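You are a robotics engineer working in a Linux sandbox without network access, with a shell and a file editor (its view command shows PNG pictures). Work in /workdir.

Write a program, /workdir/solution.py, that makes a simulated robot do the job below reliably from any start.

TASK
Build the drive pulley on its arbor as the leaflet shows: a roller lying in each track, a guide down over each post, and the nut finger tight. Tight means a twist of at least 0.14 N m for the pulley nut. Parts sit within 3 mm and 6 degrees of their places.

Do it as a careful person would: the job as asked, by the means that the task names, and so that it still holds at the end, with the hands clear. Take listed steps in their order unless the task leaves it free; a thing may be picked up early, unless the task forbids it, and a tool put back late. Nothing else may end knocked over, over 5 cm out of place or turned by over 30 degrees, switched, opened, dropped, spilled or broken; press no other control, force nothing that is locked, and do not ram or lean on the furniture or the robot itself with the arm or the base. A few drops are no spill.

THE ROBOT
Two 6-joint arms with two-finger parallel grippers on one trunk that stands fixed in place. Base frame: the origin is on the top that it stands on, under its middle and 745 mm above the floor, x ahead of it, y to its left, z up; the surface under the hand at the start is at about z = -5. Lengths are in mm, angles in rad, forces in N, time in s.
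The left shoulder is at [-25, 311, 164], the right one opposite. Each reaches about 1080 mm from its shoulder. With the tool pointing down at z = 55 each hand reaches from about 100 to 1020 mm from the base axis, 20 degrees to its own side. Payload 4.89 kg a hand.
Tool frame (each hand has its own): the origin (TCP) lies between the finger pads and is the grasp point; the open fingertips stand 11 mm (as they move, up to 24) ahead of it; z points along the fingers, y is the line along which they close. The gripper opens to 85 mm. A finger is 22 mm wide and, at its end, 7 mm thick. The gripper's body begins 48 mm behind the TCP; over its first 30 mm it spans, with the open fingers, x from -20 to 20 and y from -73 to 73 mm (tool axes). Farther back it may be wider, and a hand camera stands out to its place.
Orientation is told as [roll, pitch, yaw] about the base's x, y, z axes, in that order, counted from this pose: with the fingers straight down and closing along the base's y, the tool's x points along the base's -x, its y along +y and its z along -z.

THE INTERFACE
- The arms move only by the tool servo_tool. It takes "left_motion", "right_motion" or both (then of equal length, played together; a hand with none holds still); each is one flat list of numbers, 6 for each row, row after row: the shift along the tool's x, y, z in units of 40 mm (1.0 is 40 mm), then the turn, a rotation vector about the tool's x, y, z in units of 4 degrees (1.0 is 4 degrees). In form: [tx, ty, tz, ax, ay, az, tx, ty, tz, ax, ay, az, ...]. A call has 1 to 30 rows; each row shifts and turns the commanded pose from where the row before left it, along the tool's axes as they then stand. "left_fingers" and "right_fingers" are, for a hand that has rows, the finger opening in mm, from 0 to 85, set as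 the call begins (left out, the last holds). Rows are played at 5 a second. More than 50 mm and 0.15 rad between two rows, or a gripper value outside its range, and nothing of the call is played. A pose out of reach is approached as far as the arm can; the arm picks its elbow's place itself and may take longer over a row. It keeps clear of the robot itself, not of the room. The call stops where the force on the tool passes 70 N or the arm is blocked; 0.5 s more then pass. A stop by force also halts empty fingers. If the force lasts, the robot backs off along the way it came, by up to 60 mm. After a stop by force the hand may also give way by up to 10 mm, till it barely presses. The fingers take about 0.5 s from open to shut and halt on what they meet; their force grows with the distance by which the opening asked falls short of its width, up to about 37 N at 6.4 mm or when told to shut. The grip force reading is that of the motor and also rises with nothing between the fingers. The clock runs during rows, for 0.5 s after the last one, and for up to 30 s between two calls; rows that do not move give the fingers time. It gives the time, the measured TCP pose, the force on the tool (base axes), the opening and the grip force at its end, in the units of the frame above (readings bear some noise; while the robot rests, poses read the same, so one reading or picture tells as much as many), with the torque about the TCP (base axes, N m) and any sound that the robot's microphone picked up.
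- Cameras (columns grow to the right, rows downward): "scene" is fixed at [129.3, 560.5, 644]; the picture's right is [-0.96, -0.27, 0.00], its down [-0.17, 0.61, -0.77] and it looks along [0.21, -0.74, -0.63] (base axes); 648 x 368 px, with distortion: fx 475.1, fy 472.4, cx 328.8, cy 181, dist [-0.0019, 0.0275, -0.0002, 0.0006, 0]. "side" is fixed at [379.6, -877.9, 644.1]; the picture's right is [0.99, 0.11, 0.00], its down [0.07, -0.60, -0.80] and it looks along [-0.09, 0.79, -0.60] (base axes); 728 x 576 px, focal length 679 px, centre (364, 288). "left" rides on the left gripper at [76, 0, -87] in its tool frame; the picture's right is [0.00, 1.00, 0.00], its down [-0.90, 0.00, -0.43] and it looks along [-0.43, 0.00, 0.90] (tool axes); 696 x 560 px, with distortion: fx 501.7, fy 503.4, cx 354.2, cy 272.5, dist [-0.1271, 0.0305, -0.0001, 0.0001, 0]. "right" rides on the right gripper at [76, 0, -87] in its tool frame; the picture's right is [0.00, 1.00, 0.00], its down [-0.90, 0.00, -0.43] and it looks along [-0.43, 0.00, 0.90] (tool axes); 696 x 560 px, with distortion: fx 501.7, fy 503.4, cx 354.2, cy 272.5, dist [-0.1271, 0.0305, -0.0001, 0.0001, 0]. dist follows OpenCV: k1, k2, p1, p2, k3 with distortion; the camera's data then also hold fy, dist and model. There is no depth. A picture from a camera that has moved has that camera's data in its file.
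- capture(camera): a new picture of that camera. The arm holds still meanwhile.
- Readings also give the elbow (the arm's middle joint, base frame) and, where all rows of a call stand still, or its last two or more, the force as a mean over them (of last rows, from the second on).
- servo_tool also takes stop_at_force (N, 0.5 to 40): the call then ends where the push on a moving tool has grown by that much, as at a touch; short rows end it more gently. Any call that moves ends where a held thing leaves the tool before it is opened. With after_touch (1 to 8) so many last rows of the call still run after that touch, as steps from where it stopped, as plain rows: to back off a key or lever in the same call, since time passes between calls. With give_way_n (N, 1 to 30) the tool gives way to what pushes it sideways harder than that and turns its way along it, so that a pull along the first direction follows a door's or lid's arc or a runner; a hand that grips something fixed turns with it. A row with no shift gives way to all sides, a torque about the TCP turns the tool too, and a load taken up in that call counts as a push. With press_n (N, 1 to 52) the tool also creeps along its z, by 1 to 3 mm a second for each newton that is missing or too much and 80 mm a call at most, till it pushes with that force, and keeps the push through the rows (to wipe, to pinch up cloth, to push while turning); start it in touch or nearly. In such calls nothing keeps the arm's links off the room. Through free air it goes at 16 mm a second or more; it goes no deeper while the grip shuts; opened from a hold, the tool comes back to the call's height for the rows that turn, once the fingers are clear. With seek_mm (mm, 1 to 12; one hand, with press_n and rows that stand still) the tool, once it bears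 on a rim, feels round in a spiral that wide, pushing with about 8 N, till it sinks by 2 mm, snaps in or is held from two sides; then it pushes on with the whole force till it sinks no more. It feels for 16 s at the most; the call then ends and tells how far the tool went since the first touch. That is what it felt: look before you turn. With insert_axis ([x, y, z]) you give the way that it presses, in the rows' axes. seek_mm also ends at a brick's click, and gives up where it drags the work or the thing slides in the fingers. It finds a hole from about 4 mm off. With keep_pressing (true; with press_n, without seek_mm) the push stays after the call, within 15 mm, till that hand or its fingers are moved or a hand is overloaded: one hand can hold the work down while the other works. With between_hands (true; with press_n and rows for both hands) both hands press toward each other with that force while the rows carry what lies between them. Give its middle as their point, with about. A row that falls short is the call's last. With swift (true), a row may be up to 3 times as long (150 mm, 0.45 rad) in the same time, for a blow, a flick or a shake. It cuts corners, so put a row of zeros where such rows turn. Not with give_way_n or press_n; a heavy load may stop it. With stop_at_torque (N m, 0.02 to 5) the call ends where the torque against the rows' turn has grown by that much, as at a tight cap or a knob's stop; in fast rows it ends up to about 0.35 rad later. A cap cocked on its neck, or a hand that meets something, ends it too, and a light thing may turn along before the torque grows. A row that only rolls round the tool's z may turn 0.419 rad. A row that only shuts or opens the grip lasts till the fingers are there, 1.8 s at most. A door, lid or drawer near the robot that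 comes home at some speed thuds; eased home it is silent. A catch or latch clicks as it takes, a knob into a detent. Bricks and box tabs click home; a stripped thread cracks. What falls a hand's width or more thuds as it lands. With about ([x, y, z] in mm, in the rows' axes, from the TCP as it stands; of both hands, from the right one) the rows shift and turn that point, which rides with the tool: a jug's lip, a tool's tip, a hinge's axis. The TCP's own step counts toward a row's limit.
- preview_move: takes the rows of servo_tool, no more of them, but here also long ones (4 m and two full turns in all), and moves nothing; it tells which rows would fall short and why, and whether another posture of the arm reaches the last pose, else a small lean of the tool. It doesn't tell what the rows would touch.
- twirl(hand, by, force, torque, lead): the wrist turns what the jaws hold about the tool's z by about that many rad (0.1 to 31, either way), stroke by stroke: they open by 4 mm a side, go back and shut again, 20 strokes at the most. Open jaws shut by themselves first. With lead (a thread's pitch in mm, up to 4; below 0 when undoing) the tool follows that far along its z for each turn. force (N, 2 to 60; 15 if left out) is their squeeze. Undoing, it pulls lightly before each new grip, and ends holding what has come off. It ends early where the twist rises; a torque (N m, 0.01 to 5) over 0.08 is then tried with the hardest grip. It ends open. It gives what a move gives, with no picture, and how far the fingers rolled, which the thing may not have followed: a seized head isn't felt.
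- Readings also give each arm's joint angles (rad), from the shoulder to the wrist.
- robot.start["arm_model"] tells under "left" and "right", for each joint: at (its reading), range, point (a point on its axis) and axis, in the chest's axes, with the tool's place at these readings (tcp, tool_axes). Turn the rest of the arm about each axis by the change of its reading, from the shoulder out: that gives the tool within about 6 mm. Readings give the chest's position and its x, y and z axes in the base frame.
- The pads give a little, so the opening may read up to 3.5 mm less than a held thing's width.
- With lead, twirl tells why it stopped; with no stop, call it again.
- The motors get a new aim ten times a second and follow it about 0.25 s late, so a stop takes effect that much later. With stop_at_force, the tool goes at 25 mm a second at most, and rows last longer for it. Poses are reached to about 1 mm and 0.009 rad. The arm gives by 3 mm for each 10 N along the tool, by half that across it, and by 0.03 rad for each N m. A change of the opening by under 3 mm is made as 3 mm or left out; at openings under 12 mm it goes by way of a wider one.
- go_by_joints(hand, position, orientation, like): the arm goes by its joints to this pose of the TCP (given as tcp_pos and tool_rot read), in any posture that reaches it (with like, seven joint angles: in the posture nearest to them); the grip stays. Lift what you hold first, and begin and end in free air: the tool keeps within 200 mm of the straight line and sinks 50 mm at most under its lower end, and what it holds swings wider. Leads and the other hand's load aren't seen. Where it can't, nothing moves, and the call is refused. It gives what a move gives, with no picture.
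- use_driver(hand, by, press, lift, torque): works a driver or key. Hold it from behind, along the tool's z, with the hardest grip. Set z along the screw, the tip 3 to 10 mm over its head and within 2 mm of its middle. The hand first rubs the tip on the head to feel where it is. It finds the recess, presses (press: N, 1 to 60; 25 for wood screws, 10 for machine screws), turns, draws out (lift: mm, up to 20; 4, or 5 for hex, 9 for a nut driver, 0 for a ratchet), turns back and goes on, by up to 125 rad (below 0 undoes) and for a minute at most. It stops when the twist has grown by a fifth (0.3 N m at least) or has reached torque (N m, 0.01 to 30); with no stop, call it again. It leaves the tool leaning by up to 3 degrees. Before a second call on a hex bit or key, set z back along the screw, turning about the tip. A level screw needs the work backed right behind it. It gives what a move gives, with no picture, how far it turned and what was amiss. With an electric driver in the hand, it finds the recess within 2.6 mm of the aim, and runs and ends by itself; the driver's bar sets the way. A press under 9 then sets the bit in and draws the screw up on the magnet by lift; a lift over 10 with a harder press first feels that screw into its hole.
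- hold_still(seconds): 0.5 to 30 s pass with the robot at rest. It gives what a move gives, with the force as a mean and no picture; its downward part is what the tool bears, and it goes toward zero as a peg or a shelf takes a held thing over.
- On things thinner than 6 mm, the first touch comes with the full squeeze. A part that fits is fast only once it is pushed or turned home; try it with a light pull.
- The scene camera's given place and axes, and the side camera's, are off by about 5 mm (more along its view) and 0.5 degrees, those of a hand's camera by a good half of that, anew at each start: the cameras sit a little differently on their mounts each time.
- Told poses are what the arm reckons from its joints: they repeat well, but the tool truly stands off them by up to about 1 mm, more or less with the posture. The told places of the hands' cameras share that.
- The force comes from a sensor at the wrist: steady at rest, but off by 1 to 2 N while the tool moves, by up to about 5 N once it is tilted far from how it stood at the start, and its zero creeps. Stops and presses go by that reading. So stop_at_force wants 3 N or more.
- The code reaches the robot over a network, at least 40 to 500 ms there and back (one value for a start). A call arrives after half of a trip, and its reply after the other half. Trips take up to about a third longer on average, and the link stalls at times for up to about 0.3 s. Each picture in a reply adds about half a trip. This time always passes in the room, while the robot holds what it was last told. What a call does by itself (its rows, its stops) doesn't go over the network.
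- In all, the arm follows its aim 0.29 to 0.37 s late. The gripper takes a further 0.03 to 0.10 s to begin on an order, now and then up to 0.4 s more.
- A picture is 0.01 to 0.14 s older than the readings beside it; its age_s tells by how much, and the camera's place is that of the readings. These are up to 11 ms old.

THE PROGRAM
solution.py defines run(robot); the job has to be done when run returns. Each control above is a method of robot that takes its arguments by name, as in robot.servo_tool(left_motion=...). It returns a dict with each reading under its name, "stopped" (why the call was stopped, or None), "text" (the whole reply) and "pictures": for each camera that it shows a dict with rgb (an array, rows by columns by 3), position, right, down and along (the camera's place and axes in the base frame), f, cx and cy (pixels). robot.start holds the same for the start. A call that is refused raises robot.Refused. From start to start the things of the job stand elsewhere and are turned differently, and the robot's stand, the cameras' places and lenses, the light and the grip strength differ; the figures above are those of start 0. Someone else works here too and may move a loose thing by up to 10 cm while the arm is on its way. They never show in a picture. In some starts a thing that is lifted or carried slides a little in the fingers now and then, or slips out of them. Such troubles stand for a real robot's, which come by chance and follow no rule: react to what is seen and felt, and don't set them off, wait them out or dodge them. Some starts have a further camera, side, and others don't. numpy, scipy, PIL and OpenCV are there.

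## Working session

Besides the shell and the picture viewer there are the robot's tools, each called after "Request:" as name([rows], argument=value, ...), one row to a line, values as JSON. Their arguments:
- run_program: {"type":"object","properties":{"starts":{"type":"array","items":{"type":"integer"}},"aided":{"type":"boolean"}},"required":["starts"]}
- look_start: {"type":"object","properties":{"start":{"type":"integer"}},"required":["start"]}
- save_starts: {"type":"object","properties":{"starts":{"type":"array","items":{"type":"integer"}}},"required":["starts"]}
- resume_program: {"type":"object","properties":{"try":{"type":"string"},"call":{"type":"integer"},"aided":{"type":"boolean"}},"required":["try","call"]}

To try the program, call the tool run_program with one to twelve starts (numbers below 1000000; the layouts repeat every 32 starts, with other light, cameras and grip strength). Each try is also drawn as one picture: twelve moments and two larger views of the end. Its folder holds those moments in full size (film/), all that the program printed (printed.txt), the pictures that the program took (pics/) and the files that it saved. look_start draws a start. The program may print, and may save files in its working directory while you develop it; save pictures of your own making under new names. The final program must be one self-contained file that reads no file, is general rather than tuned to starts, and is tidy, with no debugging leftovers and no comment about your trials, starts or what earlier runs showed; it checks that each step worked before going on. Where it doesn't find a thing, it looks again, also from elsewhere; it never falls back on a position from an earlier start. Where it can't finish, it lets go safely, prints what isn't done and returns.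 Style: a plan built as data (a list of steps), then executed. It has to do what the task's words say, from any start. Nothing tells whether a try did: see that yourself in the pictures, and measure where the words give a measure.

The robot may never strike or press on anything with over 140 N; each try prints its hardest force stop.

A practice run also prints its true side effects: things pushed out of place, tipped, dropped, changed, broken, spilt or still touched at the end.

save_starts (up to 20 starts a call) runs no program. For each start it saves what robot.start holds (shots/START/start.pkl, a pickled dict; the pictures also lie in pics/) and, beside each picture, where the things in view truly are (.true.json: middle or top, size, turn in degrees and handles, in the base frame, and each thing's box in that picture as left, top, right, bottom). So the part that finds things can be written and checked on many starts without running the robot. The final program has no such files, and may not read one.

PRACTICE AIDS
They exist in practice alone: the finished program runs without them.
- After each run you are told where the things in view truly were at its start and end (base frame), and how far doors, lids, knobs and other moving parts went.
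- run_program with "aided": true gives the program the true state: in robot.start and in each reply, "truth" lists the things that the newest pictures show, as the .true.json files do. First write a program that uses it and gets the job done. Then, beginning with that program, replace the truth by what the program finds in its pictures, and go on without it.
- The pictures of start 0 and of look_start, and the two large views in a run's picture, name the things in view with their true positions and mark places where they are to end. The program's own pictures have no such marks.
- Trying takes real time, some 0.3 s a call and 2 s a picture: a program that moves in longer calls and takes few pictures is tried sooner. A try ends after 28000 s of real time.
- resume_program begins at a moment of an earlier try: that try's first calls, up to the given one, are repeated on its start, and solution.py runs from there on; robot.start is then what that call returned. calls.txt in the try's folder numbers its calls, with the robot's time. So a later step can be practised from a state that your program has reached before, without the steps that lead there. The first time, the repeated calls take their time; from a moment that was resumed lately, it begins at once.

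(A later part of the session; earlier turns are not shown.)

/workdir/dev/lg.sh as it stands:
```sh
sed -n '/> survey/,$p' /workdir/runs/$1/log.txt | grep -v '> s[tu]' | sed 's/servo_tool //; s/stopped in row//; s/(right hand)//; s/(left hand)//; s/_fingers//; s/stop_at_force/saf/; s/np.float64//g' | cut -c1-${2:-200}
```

```bash
cd /workdir && sh dev/lg.sh 015_start2 170 > /tmp/l; sed -n '/steel bush =====/,/roller weight ====/p' /tmp/l | grep -v view; tail -7 /tmp/l
```

```text
 > mount cpu 2.3 steel bush ==============================
  #126 right 9 {'right': 85.0} [199.5, 78.2, 136.4] F [0.4, 0.2, -0.6] o 85.2 t 209.3  
  #129 right 7 {'right': 49.0} [185.1, 81.7, 85.0] F [0.5, -0.2, -0.8] o 49.2 t 212.7  
 > reach_for cpu 0.4 pulley half [184.38  49.38   0.87] moved [-0.26 -0.43  1.09] [-0.   0.  -0.1] foot 2.7 ('right', (0.1), 49, None)
  #132 right 3 {'right': 49.0} [184.6, 70.6, 69.5] F [-0.2, 0.1, -0.7] o 49.2 t 214.8  
  #133 right 10 {'saf': 5.0} [184.6, 55.6, 43.3] F [-0.1, -0.3, -0.7] o 49.2 t 217.7  
  #134 right 3 {'right': 28.0} [184.4, 55.2, 43.4] F [-0.7, -0.6, 0.0] o 34.8 t 219.4  
  #136 right 4  [184.4, 54.8, 73.8] F [0.2, -0.2, -4.8] o 34.8 t 221.3  
 > take cpu 0.0
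  #138 right 12  [371.9, -53.1, 153.8] F [0.7, 0.9, -3.5] o 34.8 t 224.9  
 > measure_hold cpu 0.1 [0.18 0.31 0.  ] [ 0. -0. -0.]
 > measure_stack cpu 0.0 arbor [0.32 0.16 0.  ] -0.0
  #140 right 1  [372.8, -52.6, 150.3] F [1.1, 0.5, -2.7] o 34.8 t 226.2  
  #141 right 6 {'saf': 5.0} [372.0, -52.8, 142.9] F [1.5, 0.8, -3.0] o 34.8 t 228.3  
  #142 right 6 {'saf': 5.0} [372.9, -53.0, 133.7] F [1.0, 0.2, -2.9] o 34.8 t 230.3  
  #143 right 8 {'saf': 5.0} [372.1, -53.0, 114.4] F [1.3, 0.4, -3.1] o 34.8 t 232.8  
  #144 right 6 {'saf': 5.0} [373.0, -52.8, 109.2] F [1.5, 0.7, -2.1] o 34.8 t 234.7  6 : TOUCH 
  #145 right 3 {'press_n': 10, 'seek_mm': 3} [368.0, -56.6, 104.4] F [0.4, 0.4, -2.5] o 34.8 t 243.4  3 : it sank and bears again, or is held from two sides {'the right t
  #146 right 11 {'saf': 5.0} [368.4, -56.5, 104.3] F [1.0, 0.9, -3.0] o 34.8 t 244.6  3 : TOUCH 
 > lower cpu 0.0 off goal [-4.21 -3.36 29.69]
  #147 right 3 {'right': 44.8} [368.3, -56.5, 104.2] F [1.1, 0.6, 0.0] o 45.3 t 246.2  
  #148 right 9  [401.7, -31.4, 176.1] F [0.7, 0.6, 0.0] o 45.3 t 248.9  
 > mount cpu 1.3 pulley half ==============================
  #151 right 10 {'right': 85.0} [189.2, -210.8, 144.0] F [0.6, 1.0, 0.1] o 85.2 t 252.2  
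  #154 right 7 {'right': 31.0} [183.1, -224.9, 81.2] F [0.4, 0.3, 0.2] o 31.2 t 257.1  
 > reach_for cpu 0.7 roller weight [ 163.52 -224.23    7.78] moved [ 0.14 -0.03  0.13] [ 0.   0.  -0.1] foot -0.4 ('right', (1.2), 31, None)
  #157 right 3 {'right': 31.0} [177.8, -224.4, 61.5] F [0.7, 0.8, 0.2] o 31.2 t 259.1  
  #158 right 10 {'saf': 5.0} [170.0, -224.7, 33.1] F [0.5, 0.9, 0.7] o 31.2 t 262.0  
  #159 right 3 {'right': 10.0} [170.0, -224.7, 33.1] F [0.3, 0.9, 0.9] o 16.8 t 264.3  
  #161 right 3  [169.5, -224.8, 62.5] F [0.3, 0.4, -0.3] o 16.8 t 266.1  
 > take cpu 0.0
  #163 right 14  [395.7, -53.1, 148.1] F [-0.7, 0.0, -0.5] o 16.8 t 270.0  
 > measure_hold cpu 0.0 [-0.44 -0.   -0.  ] [ 0.  -0.   0.2]
 > measure_stack cpu 0.0 arbor [-0.64  0.39  0.  ] 0.1 pulley half [ 0.11 -0.24  0.  ] -0.1
  #165 right 1  [395.6, -53.1, 145.8] F [-0.7, 0.0, -0.7] o 16.8 t 271.4  
  #166 right 10 {'saf': 5.0} [395.3, -53.5, 122.8] F [-0.2, -0.1, -0.7] o 16.8 t 273.8  9 : TOUCH 
  #167 right 8 {'saf': 5.0} [395.8, -53.4, 109.5] F [0.4, 0.2, 2.7] o 16.8 t 276.3  
  #168 right 3 {'press_n': 10, 'seek_mm': 3} [398.6, -50.7, 104.0] F [-1.2, 0.0, 0.5] o 16.8 t 283.7  3 : it sank and bears again, or is held from two sides {'the right t
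  #169 right 6 {'saf': 5.0} [396.4, -51.7, 104.5] F [0.3, 0.0, 0.7] o 16.8 t 284.9  3 : TOUCH 
  #170 right 8 {'saf': 5.0} [396.5, -53.5, 104.4] F [1.8, 2.0, -0.4] o 16.8 t 286.1  3 : TOUCH 
  #171 right 3 {'press_n': 10, 'seek_mm': 3} [401.8, -49.6, 102.5] F [-1.2, 0.3, 9.1] o 16.8 t 303.6  {'the right tool went since the first touch': [5.3, 3.9, -1.7]}
  #172 right 9 {'saf': 5.0} [401.7, -49.3, 102.7] F [-0.7, 0.2, 0.4] o 16.8 t 304.8  3 : TOUCH 
 > lower cpu 0.0 off goal [ 6.36  4.11 20.9 ]
  #173 right 3 {'right': 22.8} [400.5, -48.9, 102.5] F [-3.4, 1.3, 0.1] o 22.5 t 306.4  
  #174 right 8  [403.0, -50.2, 172.3] F [0.0, 0.6, -0.8] o 22.8 t 308.9  
 > mount cpu 2.9 roller weight ==============================
 > reach_for cpu 0.5 nylon guide [329.09  42.99   7.03] moved [-0.5   0.23 -0.4 ] [ 0.3 -0.5 -0.3] foot 0.4 ('right', (3.7), 29, None)
  #363 right 3 {'right': 29.0} [329.1, 42.9, 63.3] F [-0.4, 0.7, -0.7] o 29.1 t 708.0  
  #364 right 10 {'saf': 5.0} [329.5, 43.8, 49.6] F [-0.1, 0.9, -0.5] o 29.1 t 709.8  5 : TOUCH 
  #365 right 6  [328.9, 43.1, 100.2] F [0.1, 0.5, -0.6] o 29.1 t 711.9  
! #365 v79 take: the fingers met something on their way to the nylon guide
Could not push a guide down over post 2: the fingers met something on their way to the nylon guide.
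cpu 54 views 79 calls 365
```

```bash
cd /workdir && wc -l src/*.py dev/*.py && cat src/10_geom.py src/20_arm.py
```

```text
   239 src/10_geom.py
   147 src/20_arm.py
   137 src/30_view.py
    87 src/40_fit.py
   126 src/45_find.py
   232 src/50_rig.py
   140 src/60_bench.py
   291 src/70_hands.py
   114 src/80_job.py
    40 dev/base.py
    39 dev/data.py
    26 dev/e1.py
    10 dev/e2.py
    13 dev/e3.py
    10 dev/ed.py
    26 dev/ev.py
    73 dev/hooks.py
    45 dev/m2.py
    99 dev/measure.py
    20 dev/mock.py
    15 dev/sheet.py
    13 dev/t.py
     7 dev/truth.py
  1949 total
import itertools
from dataclasses import dataclass, field
from functools import cache, cached_property

import cv2
import numpy as np
from scipy import ndimage
from scipy.spatial.transform import Rotation

X, Y, Z = np.eye(3)
PI = np.pi


# ---------------------------------------------------------------- poses

def turn(vector):
    """The rotation matrix of a rotation vector."""
    return cv2.Rodrigues(np.asarray(vector, float))[0]


def turn_of(matrix):
    """The rotation vector of a rotation matrix."""
    return Rotation.from_matrix(matrix).as_rotvec()


def pose(position=(0, 0, 0), axes=None):
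    result = np.eye(4)
    result[:3, 3] = position
    if axes is not None:
        result[:3, :3] = axes
    return result


def inverse(frame):
    return pose(-frame[:3, 3] @ frame[:3, :3], frame[:3, :3].T)


def shifted(frame, offset):
    return pose(offset) @ frame


def nudged(frame, twist):
    """Shifts a frame and turns it about its origin."""
    return pose(frame[:3, 3] + twist[:3], turn(twist[3:]) @ frame[:3, :3])


def spun(angle):
    return pose(axes=turn(Z * angle))


def carry_points(frame, points):
    return points @ frame[:3, :3].T + frame[:3, 3]


def local_points(frame, points):
    return (points - frame[:3, 3]) @ frame[:3, :3]


def length(vectors):
    return np.linalg.norm(vectors, axis=-1)


def unit(vectors):
    return vectors / np.maximum(length(vectors), 1e-9)[..., None]


def heading(vector):
    return np.arctan2(vector[1], vector[0])


def wrapped(angle):
    return (angle + PI) % (2 * PI) - PI


# ---------------------------------------------------------------- shapes

def circle(radius, corners=48, at=(0, 0), phase=0.0):
    angles = phase + np.arange(corners) * 2 * PI / corners
    return np.c_[np.cos(angles), np.sin(angles)] * radius + at


def rectangle(x0, x1, y0, y1):
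    return np.array([[x0, y0], [x1, y0], [x1, y1], [x0, y1]], float)


class Slab:
    """An outline (anticlockwise), repeated round z or with a round bore, drawn out between two heights."""

    def __init__(self, outline, low, high, bore=0.0, copies=1, frame=None, rims=(True, True)):
        outlines = [np.asarray(outline, float) @ spun(k * 2 * PI / copies)[:2, :2].T for k in range(copies)]
        self.loops = outlines + ([circle(bore)[::-1]] if bore else [])
        self.low, self.high, self.rims = low, high, rims
        self.frame = pose() if frame is None else frame
        self.walls = [carry_points(self.frame, np.array([np.c_[loop, np.full(len(loop), z)] for z in (low, high)]))
                      for loop in self.loops]
        self.hull = np.hstack(self.walls[:copies]).reshape(-1, 3)
        span = np.ptp(np.vstack(outlines), axis=0)
        border = 0.3 * span.max() + 5
        self.cell = (span.max() + 2 * border) / 500
        self.corner = np.vstack(outlines).min(0) - border
        inside = np.zeros(((span + 2 * border) / self.cell).astype(int)[::-1] + 1, np.uint8)
        drawn = [np.round((loop - self.corner) / self.cell * 16).astype(np.int32) for loop in self.loops]
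        cv2.fillPoly(inside, drawn, 1, shift=4)
        self.field = self.cell * (cv2.distanceTransform(1 - inside, cv2.DIST_L2, 5)
                                  - cv2.distanceTransform(inside, cv2.DIST_L2, 5) + inside)

    def distance(self, points):
        """Signed distances of points from the surface."""
        points = local_points(self.frame, points)
        cells = (points[..., :2] - self.corner) / self.cell
        kept = np.clip(cells, 0, np.array(self.field.shape[::-1]) - 1)
        index = np.rint(kept).astype(int)
        across = self.field[index[..., 1], index[..., 0]] + length(cells - kept) * self.cell
        along = np.maximum(self.low - points[..., 2], points[..., 2] - self.high)
        return np.where((across > 0) & (along > 0), np.hypot(across, along), np.maximum(across, along))

    def edges(self, eye, spacing):
        """Points and tangents on the edges that face the eye."""
        eye = local_points(self.frame, eye)
        points, tangents = [np.zeros((0, 3))], [np.zeros((0, 3))]
        for loop in self.loops:
            sides = np.roll(loop, -1, 0) - loop
            ways = unit(sides)
            facing = np.sum(ways[:, ::-1] * [1, -1] * (eye[:2] - loop), 1) > 0
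            ends = np.cumsum(length(sides))
            steps = np.arange(spacing / 2, ends[-1], spacing)
            side = np.searchsorted(ends, steps)
            flat = loop[side] + sides[side] - ways[side] * (ends[side] - steps)[:, None]
            faces = (self.low, eye[2] < self.low), (self.high, eye[2] > self.high)
            for height, face_shows in itertools.compress(faces, self.rims):
                shown = facing[side] | face_shows
                points.append(np.c_[flat, np.full(len(flat), height)][shown])
                tangents.append(np.c_[ways[side], np.zeros(len(flat))][shown])
            heights = np.arange(self.low + spacing / 2, self.high, spacing)
            for corner in loop[facing != np.roll(facing, 1)]:
                points.append(np.c_[np.tile(corner, (len(heights), 1)), heights])
                tangents.append(np.tile(Z, (len(heights), 1)))
        return carry_points(self.frame, np.vstack(points)), np.vstack(tangents) @ self.frame[:3, :3].T


def post(radius, low, high, bore=0.0, rims=(False, True)):
    return Slab(circle(radius), low, high, bore, rims=rims)


def slotted(back, half_width):
    """A guide's outline: its slot opens towards +x."""
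    side = np.array([[back, -half_width], [8, -half_width], [8, -3], [-0.4, -3]])
    return np.vstack([side, side[::-1] * [1, -1]])


def notched_disc():
    """The ramp plate's outline: one of its three notches opens towards +x."""
    edge = np.arcsin(7.9 / 51)
    arc = np.linspace(edge, 2 * PI / 3 - edge, 24)
    third = np.vstack([[[36, -7.9], [36, 7.9]], 51 * np.c_[np.cos(arc), np.sin(arc)]])
    return np.vstack([third @ turn(Z * k * 2 * PI / 3)[:2, :2].T for k in range(3)])


@dataclass(eq=False)
class Kind:
    """What is known of a sort of thing. Its z axis is its own axis, pointing up in the finished pulley."""
    name: str
    colour: str
    slabs: list
    folds: int                                     # symmetry about z; 0 if it is round
    filling: list = field(default_factory=list)    # solid too, but with no edges to be relied on
    topples: tuple = ()                            # the turns that lay it on another side

    def __post_init__(self):
        self.hull = np.vstack([slab.hull for slab in self.slabs + self.filling])
        self.radius = length(self.hull).max()

    def distance(self, points):
        return np.min([slab.distance(points) for slab in self.slabs + self.filling], axis=0)


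BOARD, RAIL_TOP = 8.0, 18.0
COLLAR_TOP, SHOULDER, ARBOR_TIP = 31.0, 79.5, 97.5
THREAD_PITCH = 1.75
WEDGE_TOP, TRACK_FLOOR = 22.0, 13.5
SIDEWAYS = pose(axes=turn(X * PI / 2))
TOP_ONLY = (False, True)
ON_SIDE, PROPPED = Y * PI / 2, Y * 1.2

ARBOR = Kind("arbor", "orange",
             [Slab(rectangle(-55, 55, -65, 65), 0, BOARD), post(20, 15, COLLAR_TOP),
              post(7, COLLAR_TOP, SHOULDER, rims=(False, False)), post(5, 95, ARBOR_TIP)], 2,
             [post(25, BOARD, 11), post(22, 11, 15), post(5.5, SHOULDER, 95)]
             + [Slab(circle(5.8, 12, (45, y)), BOARD, 12, copies=2) for y in (-55, 55)])
LEAFLET = Kind("leaflet", "light",
               [Slab([[-97, 0], [97, 0], [97, 3], [60, 265], [55, 265]], -210, 210, frame=SIDEWAYS)], 1)
ROLLER_BOARD = Kind("roller board", "yellow", [Slab(rectangle(-55, 55, -90, 90), 0, BOARD)], 2,
                    [Slab(rectangle(-40, 40, -67, 67), BOARD, 10)])
RING_BOARD = Kind("ring board", "yellow", [Slab(rectangle(-35, 35, -95, 95), 0, BOARD)], 2)
RAIL = Kind("rail", "yellow", [Slab(rectangle(-30, 30, -4, 4), BOARD, RAIL_TOP)], 2)
SPACER = Kind("black spacer ring", "dark", [Slab(circle(19), -1.5, 1.5, 7.5)], 0)
BUSH = Kind("steel bush", "grey", [Slab(circle(11), -17.2, 17.2, 7.5)], 0, topples=(ON_SIDE, PROPPED))
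HALF = Kind("pulley half", "light",
            [Slab(circle(57), 0, 4.4, 11.4), post(56.3, 4.4, 24, 53.1), post(17.5, TRACK_FLOOR, 27.2, 11.4),
             Slab([[18.4, 0], [47, -16.5], [49.5, -8], [50, 0], [49.5, 8], [47, 16.5]], TRACK_FLOOR, WEDGE_TOP,
                  copies=6, rims=TOP_ONLY),
             Slab(rectangle(42.3, 55.9, -2.45, 2.45), 24, 41.5, copies=3, rims=TOP_ONLY)], 3,
            [post(53.5, 4.4, TRACK_FLOOR, 11.4)])
ROLLER = Kind("roller weight", "red", [Slab(circle(10), -8.5, 8.5)], 0, topples=(ON_SIDE, PROPPED))
PLATE = Kind("ramp plate", "yellow", [Slab(notched_disc(), 0, 2.5, 7.4), post(13.3, 2.5, 12.3, 7.4)], 3)
GUIDE = Kind("nylon guide", "white",
             [Slab(slotted(-8, 10), 0.2, 8.5), Slab(slotted(-4.6, 7.2), -7, 0.2, rims=(True, False))], 1,
             [Slab(slotted(-3.6, 6.2), -8.5, -7)], (X * PI / 2, -X * PI / 2, ON_SIDE, -ON_SIDE, X * PI))
WASHER = Kind("pulley washer", "grey", [Slab(circle(14), -1.25, 1.25, 6.5)], 0)
NUT = Kind("pulley nut", "dark", [Slab(circle(10.97, 6, phase=PI / 6), -6, 6, 6.2)], 6, topples=(ON_SIDE,))


@dataclass(eq=False)
class Thing:
    kind: Kind
    frame: np.ndarray
    score: float = 0.0      # how well it matched its picture
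    fitted: bool = False    # it is on the arbor

    @property
    def place(self):
        return self.frame[:3, 3]

    @property
    def top(self):
        return carry_points(self.frame, self.kind.hull)[:, 2].max()

    @property
    def foot(self):
        return carry_points(self.frame, self.kind.hull)[:, 2].min()

    def distance(self, points):
        return self.kind.distance(local_points(self.frame, points))

    def overlaps(self, other):
        """Whether the two take up much the same patch of the table."""
        patches = [cv2.convexHull(np.float32(carry_points(thing.frame, thing.kind.hull)[:, :2]))
                   for thing in (self, other)]
        return cv2.intersectConvexConvex(*patches)[0] > 0.3 * min(map(cv2.contourArea, patches))


# ---------------------------------------------------------------- the arms

FINGERS_DOWN = np.diag([-1.0, 1.0, -1.0])
CAMERA_TILT = 0.444
CAMERA_PLACE = np.array([76.0, 0.0, -87.0])
CAMERA_AXIS = np.array([-np.sin(CAMERA_TILT), 0.0, np.cos(CAMERA_TILT)])
UPPER_ARM, FOREARM, SIDE_OFFSET, WRIST_LINK, TOOL_LENGTH = 425.0, 392.0, 134.0, 100.0, 242.0
WIDE_OPEN = 85.0
SLOP = np.repeat([0.7, 0.006], 3)


class Setback(Exception):
    """A step did not go as it should."""


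def fingertip(opening):
    """How far the fingertips stand ahead of the TCP."""
    return np.interp(opening, [0, 20, 28, 38, 50, 70, 85], [24.1, 24.0, 23.6, 22.6, 20.8, 16.0, 10.7])


def grid(xs, ys, zs):
    return np.stack(np.meshgrid(xs, ys, zs), -1).reshape(-1, 3).astype(float)


def balls(centres, radius):
    return np.concatenate([centres, np.full(centres.shape[:-1] + (1,), float(radius))], -1)


def capsule(start, end, radius, count):
    return balls(np.moveaxis(np.linspace(start, end, count), 0, -2), radius)


def hand_balls(opening):
    """The gripper as balls (x, y, z, radius) in the tool frame."""
    across = np.linspace(-11, 11, 7)
    finger = np.vstack([balls(grid(across, [0, 3.5, 7], [0]), 0),
                        balls(grid(across, [0, 7], [-3]), 0),
                        balls(grid(across[::2], [0, 7], [-8, -14, -21, -29, -37]), 0),
                        balls(grid([-5, 0, 5], [13.5], [-8, -14, -21, -29, -37]), 0),
                        capsule([-8, 11, -50], [-8, 24, -54], 11, 2), capsule([8, 11, -50], [8, 24, -54], 11, 2)])
    finger[:, :3] += [0, opening / 2, fingertip(opening)]
    finger = np.vstack([finger, capsule([0, opening / 2 + 20, fingertip(opening) - 64], [0, 56, -76], 18, 3)])
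    return np.vstack([finger, finger * [1, -1, 1, 1], capsule([0, -18, -70], [0, 18, -70], 22, 3),
                      capsule([0, 0, -120], [0, 0, -180], 41, 3), capsule([82, 0, -101], [55, 0, -115], 20, 2),
                      capsule([-44, 0, -97], [-44, 0, -112], 21, 2)])


MAST = np.vstack([capsule([0, 0, 10], [0, 0, 50], 55, 3), capsule([-80, 0, 100], [55, 0, 92], 34, 6),
                  capsule([-15, 0, 120], [-160, 0, 740], 30, 20), capsule([-130, 0, 840], [-100, 0, 840], 80, 2)])


def gap_between(these, those):
    """The least gap between two sets of balls, for each pose."""
    offsets = these[..., :, None, :3] - those[..., None, :, :3]
    return (length(offsets) - these[..., :, None, 3] - those[..., None, :, 3]).min((-1, -2))


class Arm:
    """One arm's state and kinematics. A posture is (swing, reach, height, pitch, lean, spin) of its wrist."""

    def __init__(self, name, start):
        self.name = name
        self.base = np.add(start["chest position"], start["arm_model"][name]["point"][0])
        self.mirror = np.array([1, -np.sign(self.base[1]), 1])
        self.mount = np.zeros(6)    # how its camera sits off its told place
        self.load = None            # the held Thing, with its frame in the tool's
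        self.read(start)
        self.aim = self.tool        # the commanded pose

    def read(self, reply):
        axes = Rotation.from_euler("xyz", reply[self.name + "_tool_rot"]).as_matrix() @ FINGERS_DOWN
        self.tool = pose(reply[self.name + "_tcp_pos"], axes)
        self.opening = reply[self.name + "_opening"]
        self.force = np.array(reply[self.name + "_force"])
        self.torque = np.array(reply[self.name + "_ft_torque"])

    def reckon_aim(self, intended):
        """The tool rests a little off the commanded pose, which is therefore not told by one reading."""
        offset = np.r_[(intended - self.tool)[:3, 3], turn_of(intended[:3, :3] @ self.tool[:3, :3].T)]
        self.aim = nudged(self.tool, 0.8 * np.clip(offset, -SLOP, SLOP))

    @property
    def held(self):
        """Its load, where that is now."""
        return Thing(self.load.kind, self.tool @ self.load.frame)

    @staticmethod
    def _axes(swing, pitch):
        ahead = np.stack([np.cos(swing), np.sin(swing), 0 * swing], -1)
        link = ahead * np.cos(pitch)[..., None] - Z * np.sin(pitch)[..., None]
        return ahead, np.cross(Z, ahead), link

    def posture(self, tools):
        along, side = tools[..., :3, 2] * self.mirror, tools[..., :3, 0] * self.mirror
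        wrist = (tools[..., :3, 3] - self.base) * self.mirror - TOOL_LENGTH * along
        reach = np.sqrt(np.maximum(wrist[..., 0] ** 2 + wrist[..., 1] ** 2 - SIDE_OFFSET ** 2, 1))
        swing = wrapped(np.arctan2(wrist[..., 1], wrist[..., 0]) - np.arctan2(SIDE_OFFSET, reach))
        pitch = np.arctan2(-along[..., 0] * np.cos(swing) - along[..., 1] * np.sin(swing), -along[..., 2])
        _, inward, link = self._axes(swing, pitch)
        lean = np.arcsin(np.clip(-np.sum(along * inward, -1), -1, 1))
        spin = np.arctan2(np.sum(side * np.cross(link, along), -1), -np.sum(side * link, -1))
        return np.stack([swing, reach, wrist[..., 2], pitch, lean, spin], -1)

    def tools(self, postures):
        swing, reach, height, pitch, lean, spin = np.moveaxis(postures[..., None], -2, 0)
        ahead, inward, link = self._axes(swing[..., 0], pitch[..., 0])
        along = -np.cross(link, inward) * np.cos(lean) - inward * np.sin(lean)
        side = -link * np.cos(spin) + np.cross(link, along) * np.sin(spin)
        place = ahead * reach + inward * SIDE_OFFSET + Z * height + TOOL_LENGTH * along
        side, along = side * self.mirror, along * self.mirror
        result = np.tile(np.eye(4), postures.shape[:-1] + (1, 1))
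        result[..., :3, :] = np.stack([side, np.cross(along, side), along, place * self.mirror + self.base], -1)
        return result

    def reaches(self, tools):
        swing, reach, height, pitch, lean, spin = np.moveaxis(self.posture(tools), -1, 0)
        span = np.hypot(reach - WRIST_LINK * np.cos(pitch), height + WRIST_LINK * np.sin(pitch))
        return ((abs(swing) < 2.9) & (reach > 120) & (span > 160) & (span < UPPER_ARM + FOREARM - 10)
                & (abs(lean) < 1.2) & (abs(spin) < 2.95))

    def link_balls(self, tools):
        """The links as balls, for each tool pose: those up to the elbow, the forearm, and the wrist."""
        swing, reach, height, pitch = np.moveaxis(self.posture(tools)[..., :4, None], -2, 0)
        ahead, inward, link = self._axes(swing[..., 0], pitch[..., 0])
        ahead, inward, link = ahead * self.mirror, inward * self.mirror, link * self.mirror
        wrist = self.base + ahead * reach + Z * height + inward * SIDE_OFFSET
        reach, height = reach - WRIST_LINK * np.cos(pitch), height + WRIST_LINK * np.sin(pitch)
        span = np.hypot(reach, height)
        cosine = (UPPER_ARM ** 2 + span ** 2 - FOREARM ** 2) / (2 * UPPER_ARM * span)
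        slope = np.arctan2(reach, height) - np.arccos(np.clip(cosine, -1, 1))
        base = self.base + 0 * ahead
        elbow = base + UPPER_ARM * (ahead * np.sin(slope) + Z * np.cos(slope))
        end, along = base + ahead * reach + Z * height, tools[..., :3, 2]
        upper = [capsule(base - 155 * Z, base - 125 * Z, 72, 2), capsule(base - 90 * Z, base + 25 * Z, 62, 4),
                 capsule(base + 50 * inward, base + 155 * inward, 62, 4),
                 capsule(base + 138 * inward, elbow + 138 * inward, 52, 10),
                 capsule(elbow + 20 * inward, elbow + 150 * inward, 60, 4)]
        lower = [capsule(end - 15 * inward, end + 125 * inward, 42, 4), capsule(wrist - 110 * link, wrist, 42, 3),
                 capsule(wrist - 25 * along, wrist + 35 * along, 42, 2)]
        return np.concatenate(upper, -2), capsule(elbow, end, 42, 10), np.concatenate(lower, -2)

    def all_balls(self, tool):
        hand = hand_balls(WIDE_OPEN)
        hand = np.vstack([hand[hand[:, 3] > 0], capsule([0, -48, 0], [0, 48, 0], 22, 3)])
        return np.vstack([*self.link_balls(tool), np.c_[carry_points(tool, hand[:, :3]), hand[:, 3]]])
```

```bash
cd /workdir && ls src && cat src/00* 2>/dev/null; cat src/30_view.py src/40_fit.py src/45_find.py
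```

```text
10_geom.py
20_arm.py
30_view.py
40_fit.py
45_find.py
50_rig.py
60_bench.py
70_hands.py
80_job.py


# ---------------------------------------------------------------- pictures

def ramp(values, none, full):
    return np.clip((values - none) / (full - none), 0, 1)


def blurred(image, sigma):
    return cv2.GaussianBlur(image, (0, 0), sigma)


class View:
    """A picture of a hand camera."""

    def __init__(self, picture, arm, bodies):
        self.arm, self.tool, self.opening = arm, arm.tool, arm.opening
        self.rgb = np.asarray(picture["rgb"], np.uint8)
        self.size = np.array(self.rgb.shape[1::-1])
        axes = np.array([picture["right"], picture["down"], picture["along"]]).T
        self.told = pose(picture["position"], Rotation.from_matrix(axes).as_matrix())
        self.focal = np.array([picture["f"], picture.get("fy", picture["f"])])
        self.centre = np.array([picture["cx"], picture["cy"]])
        self.distortion = np.array(picture.get("dist", np.zeros(5)), float)
        self.smooth = blurred(self.rgb.astype(np.float32), 0.7)
        self.open = self._unhidden(bodies)
        self._fields = {}

    def camera(self, mount=None):
        mount = self.arm.mount if mount is None else mount
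        return self.told @ pose(mount[:3], turn(mount[3:]))

    @property
    def eye(self):
        return self.camera()[:3, 3]

    def project(self, points, mount=None):
        seen = local_points(self.camera(mount), points)
        flat = np.clip(seen[..., :2] / np.maximum(seen[..., 2:], 1), -4, 4)
        square = np.minimum(np.sum(flat ** 2, -1, keepdims=True), 2)
        k1, k2, p1, p2, k3 = self.distortion
        bent = (flat * (1 + square * (k1 + square * (k2 + square * k3)))
                + 2 * flat[..., :1] * flat[..., 1:] * [p1, p2] + (square + 2 * flat ** 2) * [p2, p1])
        return bent * self.focal + self.centre

    def on_level(self, pixels, height):
        """Where the rays through these pixels meet a level plane."""
        lens = np.array([[self.focal[0], 0, self.centre[0]], [0, self.focal[1], self.centre[1]], [0, 0, 1]])
        pixels = np.array(pixels, float)
        flat = cv2.undistortPoints(pixels.reshape(-1, 1, 2), lens, self.distortion).reshape(-1, 2)
        rays = np.c_[flat, np.ones(len(flat))] @ self.camera()[:3, :3].T
        points = self.eye + rays * (height - self.eye[2]) / np.minimum(rays[:, 2:], -0.05)
        return points.reshape(pixels.shape[:-1] + (3,))

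    def at(self, image, pixels):
        index = np.clip(np.rint(pixels).astype(int), 0, self.size - 1)
        return image[index[..., 1], index[..., 0]]

    def shows(self, points):
        return self.at(self.open, self.project(points))

    def scale(self, point):
        """Pixels for each millimetre at a point."""
        return self.focal[0] / length(point - self.eye)

    def relief(self, things):
        """For each pixel, how high the things reach that cover it."""
        relief = np.full(self.rgb.shape[:2], -np.inf, np.float32)
        pieces = [[carry_points(thing.frame, wall) for wall in slab.walls]
                  for thing in things for slab in thing.kind.slabs + thing.kind.filling]
        for walls in sorted(pieces, key=lambda walls: walls[0][..., 2].max()):
            top = float(walls[0][..., 2].max())
            walls = [np.rint(8 * self.project(wall)).astype(np.int32) for wall in walls]
            for face in (0, 1):
                cv2.fillPoly(relief, [wall[face] for wall in walls], top, shift=3)
            for low, high in walls:
                for panel in np.stack([low, high, np.roll(high, 1, 0), np.roll(low, 1, 0)], 1):
                    cv2.fillConvexPoly(relief, panel, top, shift=3)
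        return relief

    def silhouette(self, things):
        return np.isfinite(self.relief(things))

    @cached_property
    def colours(self):
        """How well each pixel goes with each colour. The fingers, being black and grey, give the white balance."""
        white = self.smooth[self._fingers([(8, 2.5, 9.5, -30, -8)])].mean(0) * [1, 1, 1.04]
        logs = np.log(blurred(self.smooth, 0.8) * np.float32(white.mean() / white) + 4)
        warm, blue = logs[..., 0] - logs[..., 1], logs[..., 2] - logs[..., 1]
        light = logs[..., 1] - np.median(logs[self.open, 1])
        mat = ramp(warm, -0.11, -0.21)
        grey = (1 - mat) * ramp(blue, -0.24, -0.13) * ramp(warm, 0.26, 0.13)
        return {"mat": mat, "grey": grey, "dark": grey * ramp(light, 0.5, -0.3), "light": grey * ramp(light, -0.9, -0.2),
                "white": grey * ramp(light, -0.5, 0.7), "red": ramp(warm + np.minimum(blue, 0), 0.3, 0.55),
                "orange": ramp(warm, 0.3, 0.42) * ramp(blue + 0.5 * warm, -0.05, -0.2),
                "yellow": ramp(blue, -0.13, -0.22) * ramp(warm, 0.45, 0.33) * ramp(warm, -0.08, 0.02)}

    def edge_field(self, level):
        """Each pixel's edge as a doubled direction, of length 1 if it is clear, in the picture halved so often."""
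        if level not in self._fields:
            tones = np.sqrt(self.smooth + 6)
            for _ in range(level):
                tones = cv2.pyrDown(tones)
            across, down = cv2.Scharr(tones, -1, 1, 0), cv2.Scharr(tones, -1, 0, 1)
            energy, shown = np.sum(across ** 2 + down ** 2, -1), self.open[::2 ** level, ::2 ** level]
            doubled = np.stack([np.sum(across ** 2 - down ** 2, -1), np.sum(2 * across * down, -1)], -1)
            faint = 10 * float(np.percentile(energy[shown], 35)) + 12
            self._fields[level] = doubled * (shown / (energy + faint))[..., None]
        return self._fields[level]

    def edge_agreement(self, pixels, normals, level):
        """How well the picture's edges go with each point of some outlines, from -1 to 1."""
        across, down = np.float32(normals).T
        seen = cv2.remap(self.edge_field(level), np.float32(pixels / 2 ** level), None, cv2.INTER_LINEAR)
        return seen[..., 0] * (across ** 2 - down ** 2) + seen[..., 1] * (2 * across * down)

    def _fingers(self, boxes):
        """The pixels covered by boxes on both fingers: half width, from and to outwards, from and to the tip."""
        mask = np.zeros(self.rgb.shape[:2], np.uint8)
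        for side, (half_width, inner, outer, back, front) in itertools.product((-1, 1), boxes):
            corners = grid([-half_width, half_width], side * (self.opening / 2 + np.array([inner, outer])),
                           fingertip(self.opening) + np.array([back, front]))
            cv2.fillConvexPoly(mask, cv2.convexHull(self.project(carry_points(self.tool, corners)).astype(np.int32)), 1)
        return mask > 0

    def _unhidden(self, bodies):
        """The pixels that neither the fingers nor the rest of the robot cover."""
        slack = np.array([1, -1, 1, 0, 1]) * (1.2 if self.arm.mount.any() else 6)
        fingers = self._fingers(np.array([(11, 0, 7, -40, 0), (11, 0, 14, -40, -7), (20, 0, 45, -65, -38)]) + slack)
        mask = np.pad(np.uint8(~fingers)[4:-4, 4:-4], 4)
        seen = local_points(self.camera(), bodies[:, :3])
        for ball in bodies[seen[:, 2] > bodies[:, 3] + 10]:
            towards = unit(ball[:3] - self.eye)
            across = unit(np.cross(towards, self.told[:3, 0]))
            rim = ball[:3] + circle(ball[3] * 1.08, 12) @ np.array([across, np.cross(towards, across)])
            cv2.fillConvexPoly(mask, self.project(rim).astype(np.int32), 0)
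        return mask.astype(bool)


# ---------------------------------------------------------------- fitting shapes to pictures

def visible_edges(kind, eye, spacing):
    """Points and tangents on those edges of a kind that it doesn't hide from an eye itself."""
    points, tangents = map(np.vstack, zip(*[slab.edges(eye, spacing) for slab in kind.slabs]))
    rays = points[:, None] + unit(eye - points)[:, None] * np.geomspace(0.7, 1.5 * kind.radius, 20)[:, None]
    shown = kind.distance(rays).min(1) > -0.2 - kind.radius / 400
    return points[shown], tangents[shown]


@cache
def rough_edges(kind, direction):
    return visible_edges(kind, 350 * unit(np.array(direction)), kind.radius / 18 + 1)


def outline(thing, view, relief=None):
    """Points and tangents, in the thing's frame, on its edges; with a relief, only those that nothing covers."""
    spacing = max(1.6 / view.scale(thing.place), thing.kind.radius / 28)
    points, tangents = visible_edges(thing.kind, local_points(thing.frame, view.eye), spacing)
    if relief is None:
        return points, tangents
    placed = carry_points(thing.frame, points)
    shown = view.shows(placed) & (view.at(relief, view.project(placed)) < placed[:, 2] + 1.5)
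    return points[shown], tangents[shown]


def drawn(frame, view, points, tangents):
    """An outline's pixels and their normals."""
    pixels, ahead = view.project(carry_points(frame, np.array([points, points + 0.2 * tangents])))
    return pixels, unit(ahead - pixels)[:, ::-1] * [1, -1]


def nearest_edges(view, pixels, normals, reach):
    """How far along each normal the likeliest edge lies, and how far it can be trusted."""
    steps = np.arange(-np.ceil(reach) - 1, reach + 1.6, 0.5)
    lines = pixels[:, None] + normals[:, None] * steps[:, None]
    profile = np.mean([cv2.remap(view.smooth, np.float32(lines + aside * normals[:, None, ::-1] * [1, -1]), None,
                                 cv2.INTER_CUBIC, borderMode=cv2.BORDER_REPLICATE) for aside in (-1, 0, 1)], axis=0)
    slope = length(profile[:, 2:] - profile[:, :-2]) / np.sqrt(profile.mean((1, 2)) + 10)[:, None]
    before, here, after, steps = slope[:, :-2], slope[:, 1:-1], slope[:, 2:], steps[2:-2]
    merit = np.sqrt(here) * ((here > before) & (here >= after)) * np.exp(-(steps / reach) ** 2)
    best = np.arange(len(pixels)), merit.argmax(1)
    bend = np.minimum(before[best] - 2 * here[best] + after[best], -1e-6)
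    offsets = steps[best[1]] + np.clip(0.25 * (before[best] - after[best]) / bend, -0.5, 0.5)
    return offsets, (merit[best] > 0) * np.clip(here[best] - 0.25, 0, 1)


def fit(thing, views, freedoms, reach=2.0, hiders=(), arm=None):
    """The thing, moved till its edges lie on those in the pictures.

    Each row of `freedoms` is a twist by which the thing may well be off, and edges are sought within `reach`
    millimetres. With `arm`, the mount of that arm's camera is fitted as well."""
    reliefs = [view.relief(hiders) for view in views]
    spreads = MOUNT_SPREAD if arm else np.zeros((0, 6))
    start = arm.mount if arm else None
    amounts = np.zeros(len(freedoms) + len(spreads))
    found = Thing(thing.kind, thing.frame)
    for count, share in enumerate((1, 1, 0.7, 0.5, 0.3, 0.2, 0, 0)):
        if count in (0, 3):
            outlines = [outline(found, view, relief) for view, relief in zip(views, reliefs)]
        matrix, wanted = np.eye(len(amounts)), -amounts
        for view, (points, tangents) in zip(views, outlines):
            if len(points) < 8:
                continue
            pixels, normals = drawn(found.frame, view, points, tangents)
            span = max(1.6, share * reach * view.scale(found.place))
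            offsets, trust = nearest_edges(view, pixels, normals, span)
            moved = [view.project(carry_points(nudged(found.frame, 0.01 * twist), points)) for twist in freedoms]
            moved += [view.project(carry_points(found.frame, points), arm.mount + 0.01 * spread)
                      if view.arm is arm else pixels for spread in spreads]
            slopes = np.sum((moved - pixels) * normals, -1) / 0.01
            weights = trust / (1 + (2.5 * offsets / span) ** 2) ** 2 / span ** 2
            matrix += slopes * weights @ slopes.T
            wanted += slopes * weights @ offsets
        amounts = amounts + np.linalg.solve(matrix, wanted)
        found.frame = nudged(thing.frame, amounts[:len(freedoms)] @ freedoms)
        if arm:
            arm.mount = start + amounts[len(freedoms):] @ spreads
    return found


MOUNT_SPREAD = np.diag([3, 3, 6, 0.01, 0.01, 0.01])
ANYHOW = np.diag([10, 10, 10, 0.3, 0.3, 0.3])
ON_LEVEL, UPRIGHT = ANYHOW[[0, 1, 5]], ANYHOW[[0, 1, 2, 5]]
ROUGHLY_LEVEL, MAYBE_LEANING = UPRIGHT * [1, 1, 0.15, 1, 1, 1], ANYHOW * [1, 1, 0.15, 0.1, 0.1, 1]


# ---------------------------------------------------------------- recognising things

LEAST_MATCH = 0.33


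def level_for(view, place, detail):
    """How often the picture is to be halved for a pixel to span about `detail` millimetres."""
    return max(0, round(np.log2(view.scale(place) * detail)))


def match(thing, view, relief):
    """How well the picture bears a thing out, from 0 to 1: it wants edges all round, and its colour standing out."""
    kind = thing.kind
    points, tangents = outline(thing, view, relief)
    free, covered = view.open & (relief < thing.top), view.silhouette([thing])
    around = cv2.dilate(np.uint8(covered), None, iterations=int(2 + 3 * view.scale(thing.place))) > covered
    if len(points) < 12 or not (covered & free).any() or not (around & free).any():
        return 0.0
    pixels, normals = drawn(thing.frame, view, points, tangents)
    agreement = view.edge_agreement(pixels[None], normals, level_for(view, thing.place, 0.35 + kind.radius / 250))[0]
    sectors = heading((pixels - view.project(thing.place)).T) // (PI / 4)
    by_sector = np.sort([agreement[sectors == sector].mean() for sector in np.unique(sectors)])
    edges = np.average(by_sector, weights=[3, 4, 3, 2, 1, 1, 1, 1, 1][:len(by_sector)])
    colour = view.colours[kind.colour]
    standing_out = colour[covered & free].mean() - 0.7 * colour[around & free].mean()
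    in_sight = min(len(points) / len(outline(thing, view)[0]), len(by_sector) / 8)
    doubt = ramp(in_sight, 0.2, 0.8) if kind.radius > 50 else ramp(in_sight, 0.4, 0.9)
    return float(edges * ramp(standing_out, -0.1, 0.6) * doubt)


def resting_frames(kind, place, step):
    """The ways in which a thing can rest on a level at a place, `step` millimetres apart at its rim."""
    frames = []
    for topple in (0 * Z, *kind.topples):
        folds = kind.folds if not topple.any() else 1 + (topple is ON_SIDE and kind.folds != 1)
        count = int(np.ceil(2 * PI * kind.radius / folds / step)) if folds else 1
        lift = -(kind.hull @ turn(topple)[2]).min()
        frames += [pose(place + Z * lift, turn(Z * 2 * PI * k / count / max(folds, 1)) @ turn(topple))
                   for k in range(count)]
    return frames


def search(kind, frames, span, view, hiders):
    """The best match of a kind in a picture, within `span` millimetres of one of the frames, or None."""
    place = frames[0][:3, 3]
    level = level_for(view, place, 0.45 + kind.radius / 45)
    step = 1.3 * 2 ** level / view.scale(place)
    steps = np.arange(-span, span + step, step)
    shifts = grid(steps, steps, [0])
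    guesses = []
    for frame in frames:
        points, tangents = rough_edges(kind, tuple(np.rint(12 * unit(local_points(frame, view.eye)))))
        pixels, normals = drawn(frame, view, points, tangents)
        slopes = view.project(carry_points(frame, points) + np.array([[X], [Y]])) - pixels
        agreement = view.edge_agreement(pixels + np.tensordot(shifts[:, :2], slopes, 1), normals, level).mean(1)
        guesses.append(Thing(kind, shifted(frame, shifts[agreement.argmax()]), agreement.max()))
    guesses.sort(key=lambda guess: -guess.score)
    tried, found = [], []
    near = [thing for thing in hiders if length(thing.place - place) < thing.kind.radius + kind.radius + span + 10]
    for guess in guesses:
        if len(tried) == 4 or guess.score < max(0.3, 0.78 * guesses[0].score):
            break
        if any(np.linalg.norm((guess.frame - frame)[:3, :3]) * kind.radius < 5 * step for frame in tried):
            continue
        tried.append(guess.frame)
        thing = fit(guess, [view], MAYBE_LEANING if kind.topples else ROUGHLY_LEVEL, 2 * step, near)
        thing.score = match(thing, view, view.relief(near))
        found.append(thing)
    return max(found, key=lambda thing: thing.score, default=None)


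def spots(view, colour, size, height, allowed):
    """The places on a level where the picture shows a patch of a colour, of about that radius."""
    radius = size * view.scale(view.on_level(view.centre, height))
    shrink = max(1, int(radius / 4))
    patches = cv2.resize(np.float32(view.colours[colour] * allowed), None, None, 1 / shrink, 1 / shrink, cv2.INTER_AREA)
    patches, radius = blurred(patches, 0.5 * radius / shrink), radius / shrink
    around = np.sort([ndimage.shift(patches, way, order=0) for way in circle(2 * radius, 12)], axis=0)
    standing_out = patches - around[5:9].mean(0)
    peaks = (standing_out == ndimage.maximum_filter(standing_out, int(1.8 * radius))) & (standing_out > 0.25)
    rows, columns = np.nonzero(peaks)
    order = np.argsort(-standing_out[peaks])[:16]
    pixels = (np.c_[columns, rows][order] + 0.5) * shrink - 0.5
    return view.on_level(pixels, height) if len(pixels) else []


def recognise(kinds, view, table, hiders):
    """The things of these kinds that a picture shows, the surest first."""
    allowed = view.open & (view.relief(hiders) < table + 11)
    found = []
    for kind in kinds:
        size = 0.9 * np.sqrt(np.prod(np.sort(np.ptp(kind.hull, axis=0))[1:])) / 2
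        support = table + (RAIL_TOP - 4 if kind in (SPACER, WASHER) else 0)
        for spot in spots(view, kind.colour, size, table + 13, allowed):
            sight = np.linspace(spot, view.eye, 40)
            if any(thing.distance(sight).min() < 5 for thing in hiders if thing.kind is LEAFLET):
                continue
            frames = resting_frames(kind, np.r_[spot[:2], support], 2.6 + kind.radius / 25)
            found.append(search(kind, frames, 3 + 0.6 * kind.radius, view, hiders))
    kept, taken = [], np.zeros_like(view.open)
    for thing in sorted(filter(None, found), key=lambda thing: -thing.score * thing.kind.radius ** 0.4):
        covered = view.silhouette([thing])
        if thing.score > LEAST_MATCH and taken[covered].mean() < 0.3:
            kept.append(thing)
            taken |= covered
    return kept


def find_leaflet(views, arbor):
    """The leaflet, which stands somewhere behind the arbor, by its border against the mat, or None."""
    foot, slope = np.linspace([-97, -200, 0], [-97, 200, 0], 16), np.linspace([-92, 0, 9], [-10, 0, 152], 8)
    border = np.vstack([foot, slope + 210 * Y, slope - 210 * Y])
    outward = 11 * np.repeat([-X, -X, Y, -Y], 8, axis=0)
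    frames = np.array([arbor.frame @ pose(place, axes) for axes in map(turn, np.arange(-0.6, 0.61, 0.04)[:, None] * Z)
                       for place in grid(np.arange(200, 440, 12), np.arange(-264, 270, 12), [0])])
    scores = np.zeros(len(frames))
    for view, (point, way) in itertools.product(views, zip(border, outward)):
        pixels = view.project(np.array([frames[:, :3] @ np.r_[point + side * way, 1] for side in (1, -1)]))
        outside, inside = view.at(view.colours["mat"], pixels)
        scores += (outside - inside) * view.at(view.open, pixels).all(0)
    if scores.max() < 12:
        return None
    mean = frames[scores > 0.93 * scores.max()].mean(0)
    return fit(Thing(LEAFLET, pose(mean[:3, 3]) @ spun(heading(mean[:3, 0]))), views, ON_LEVEL, 10)
```

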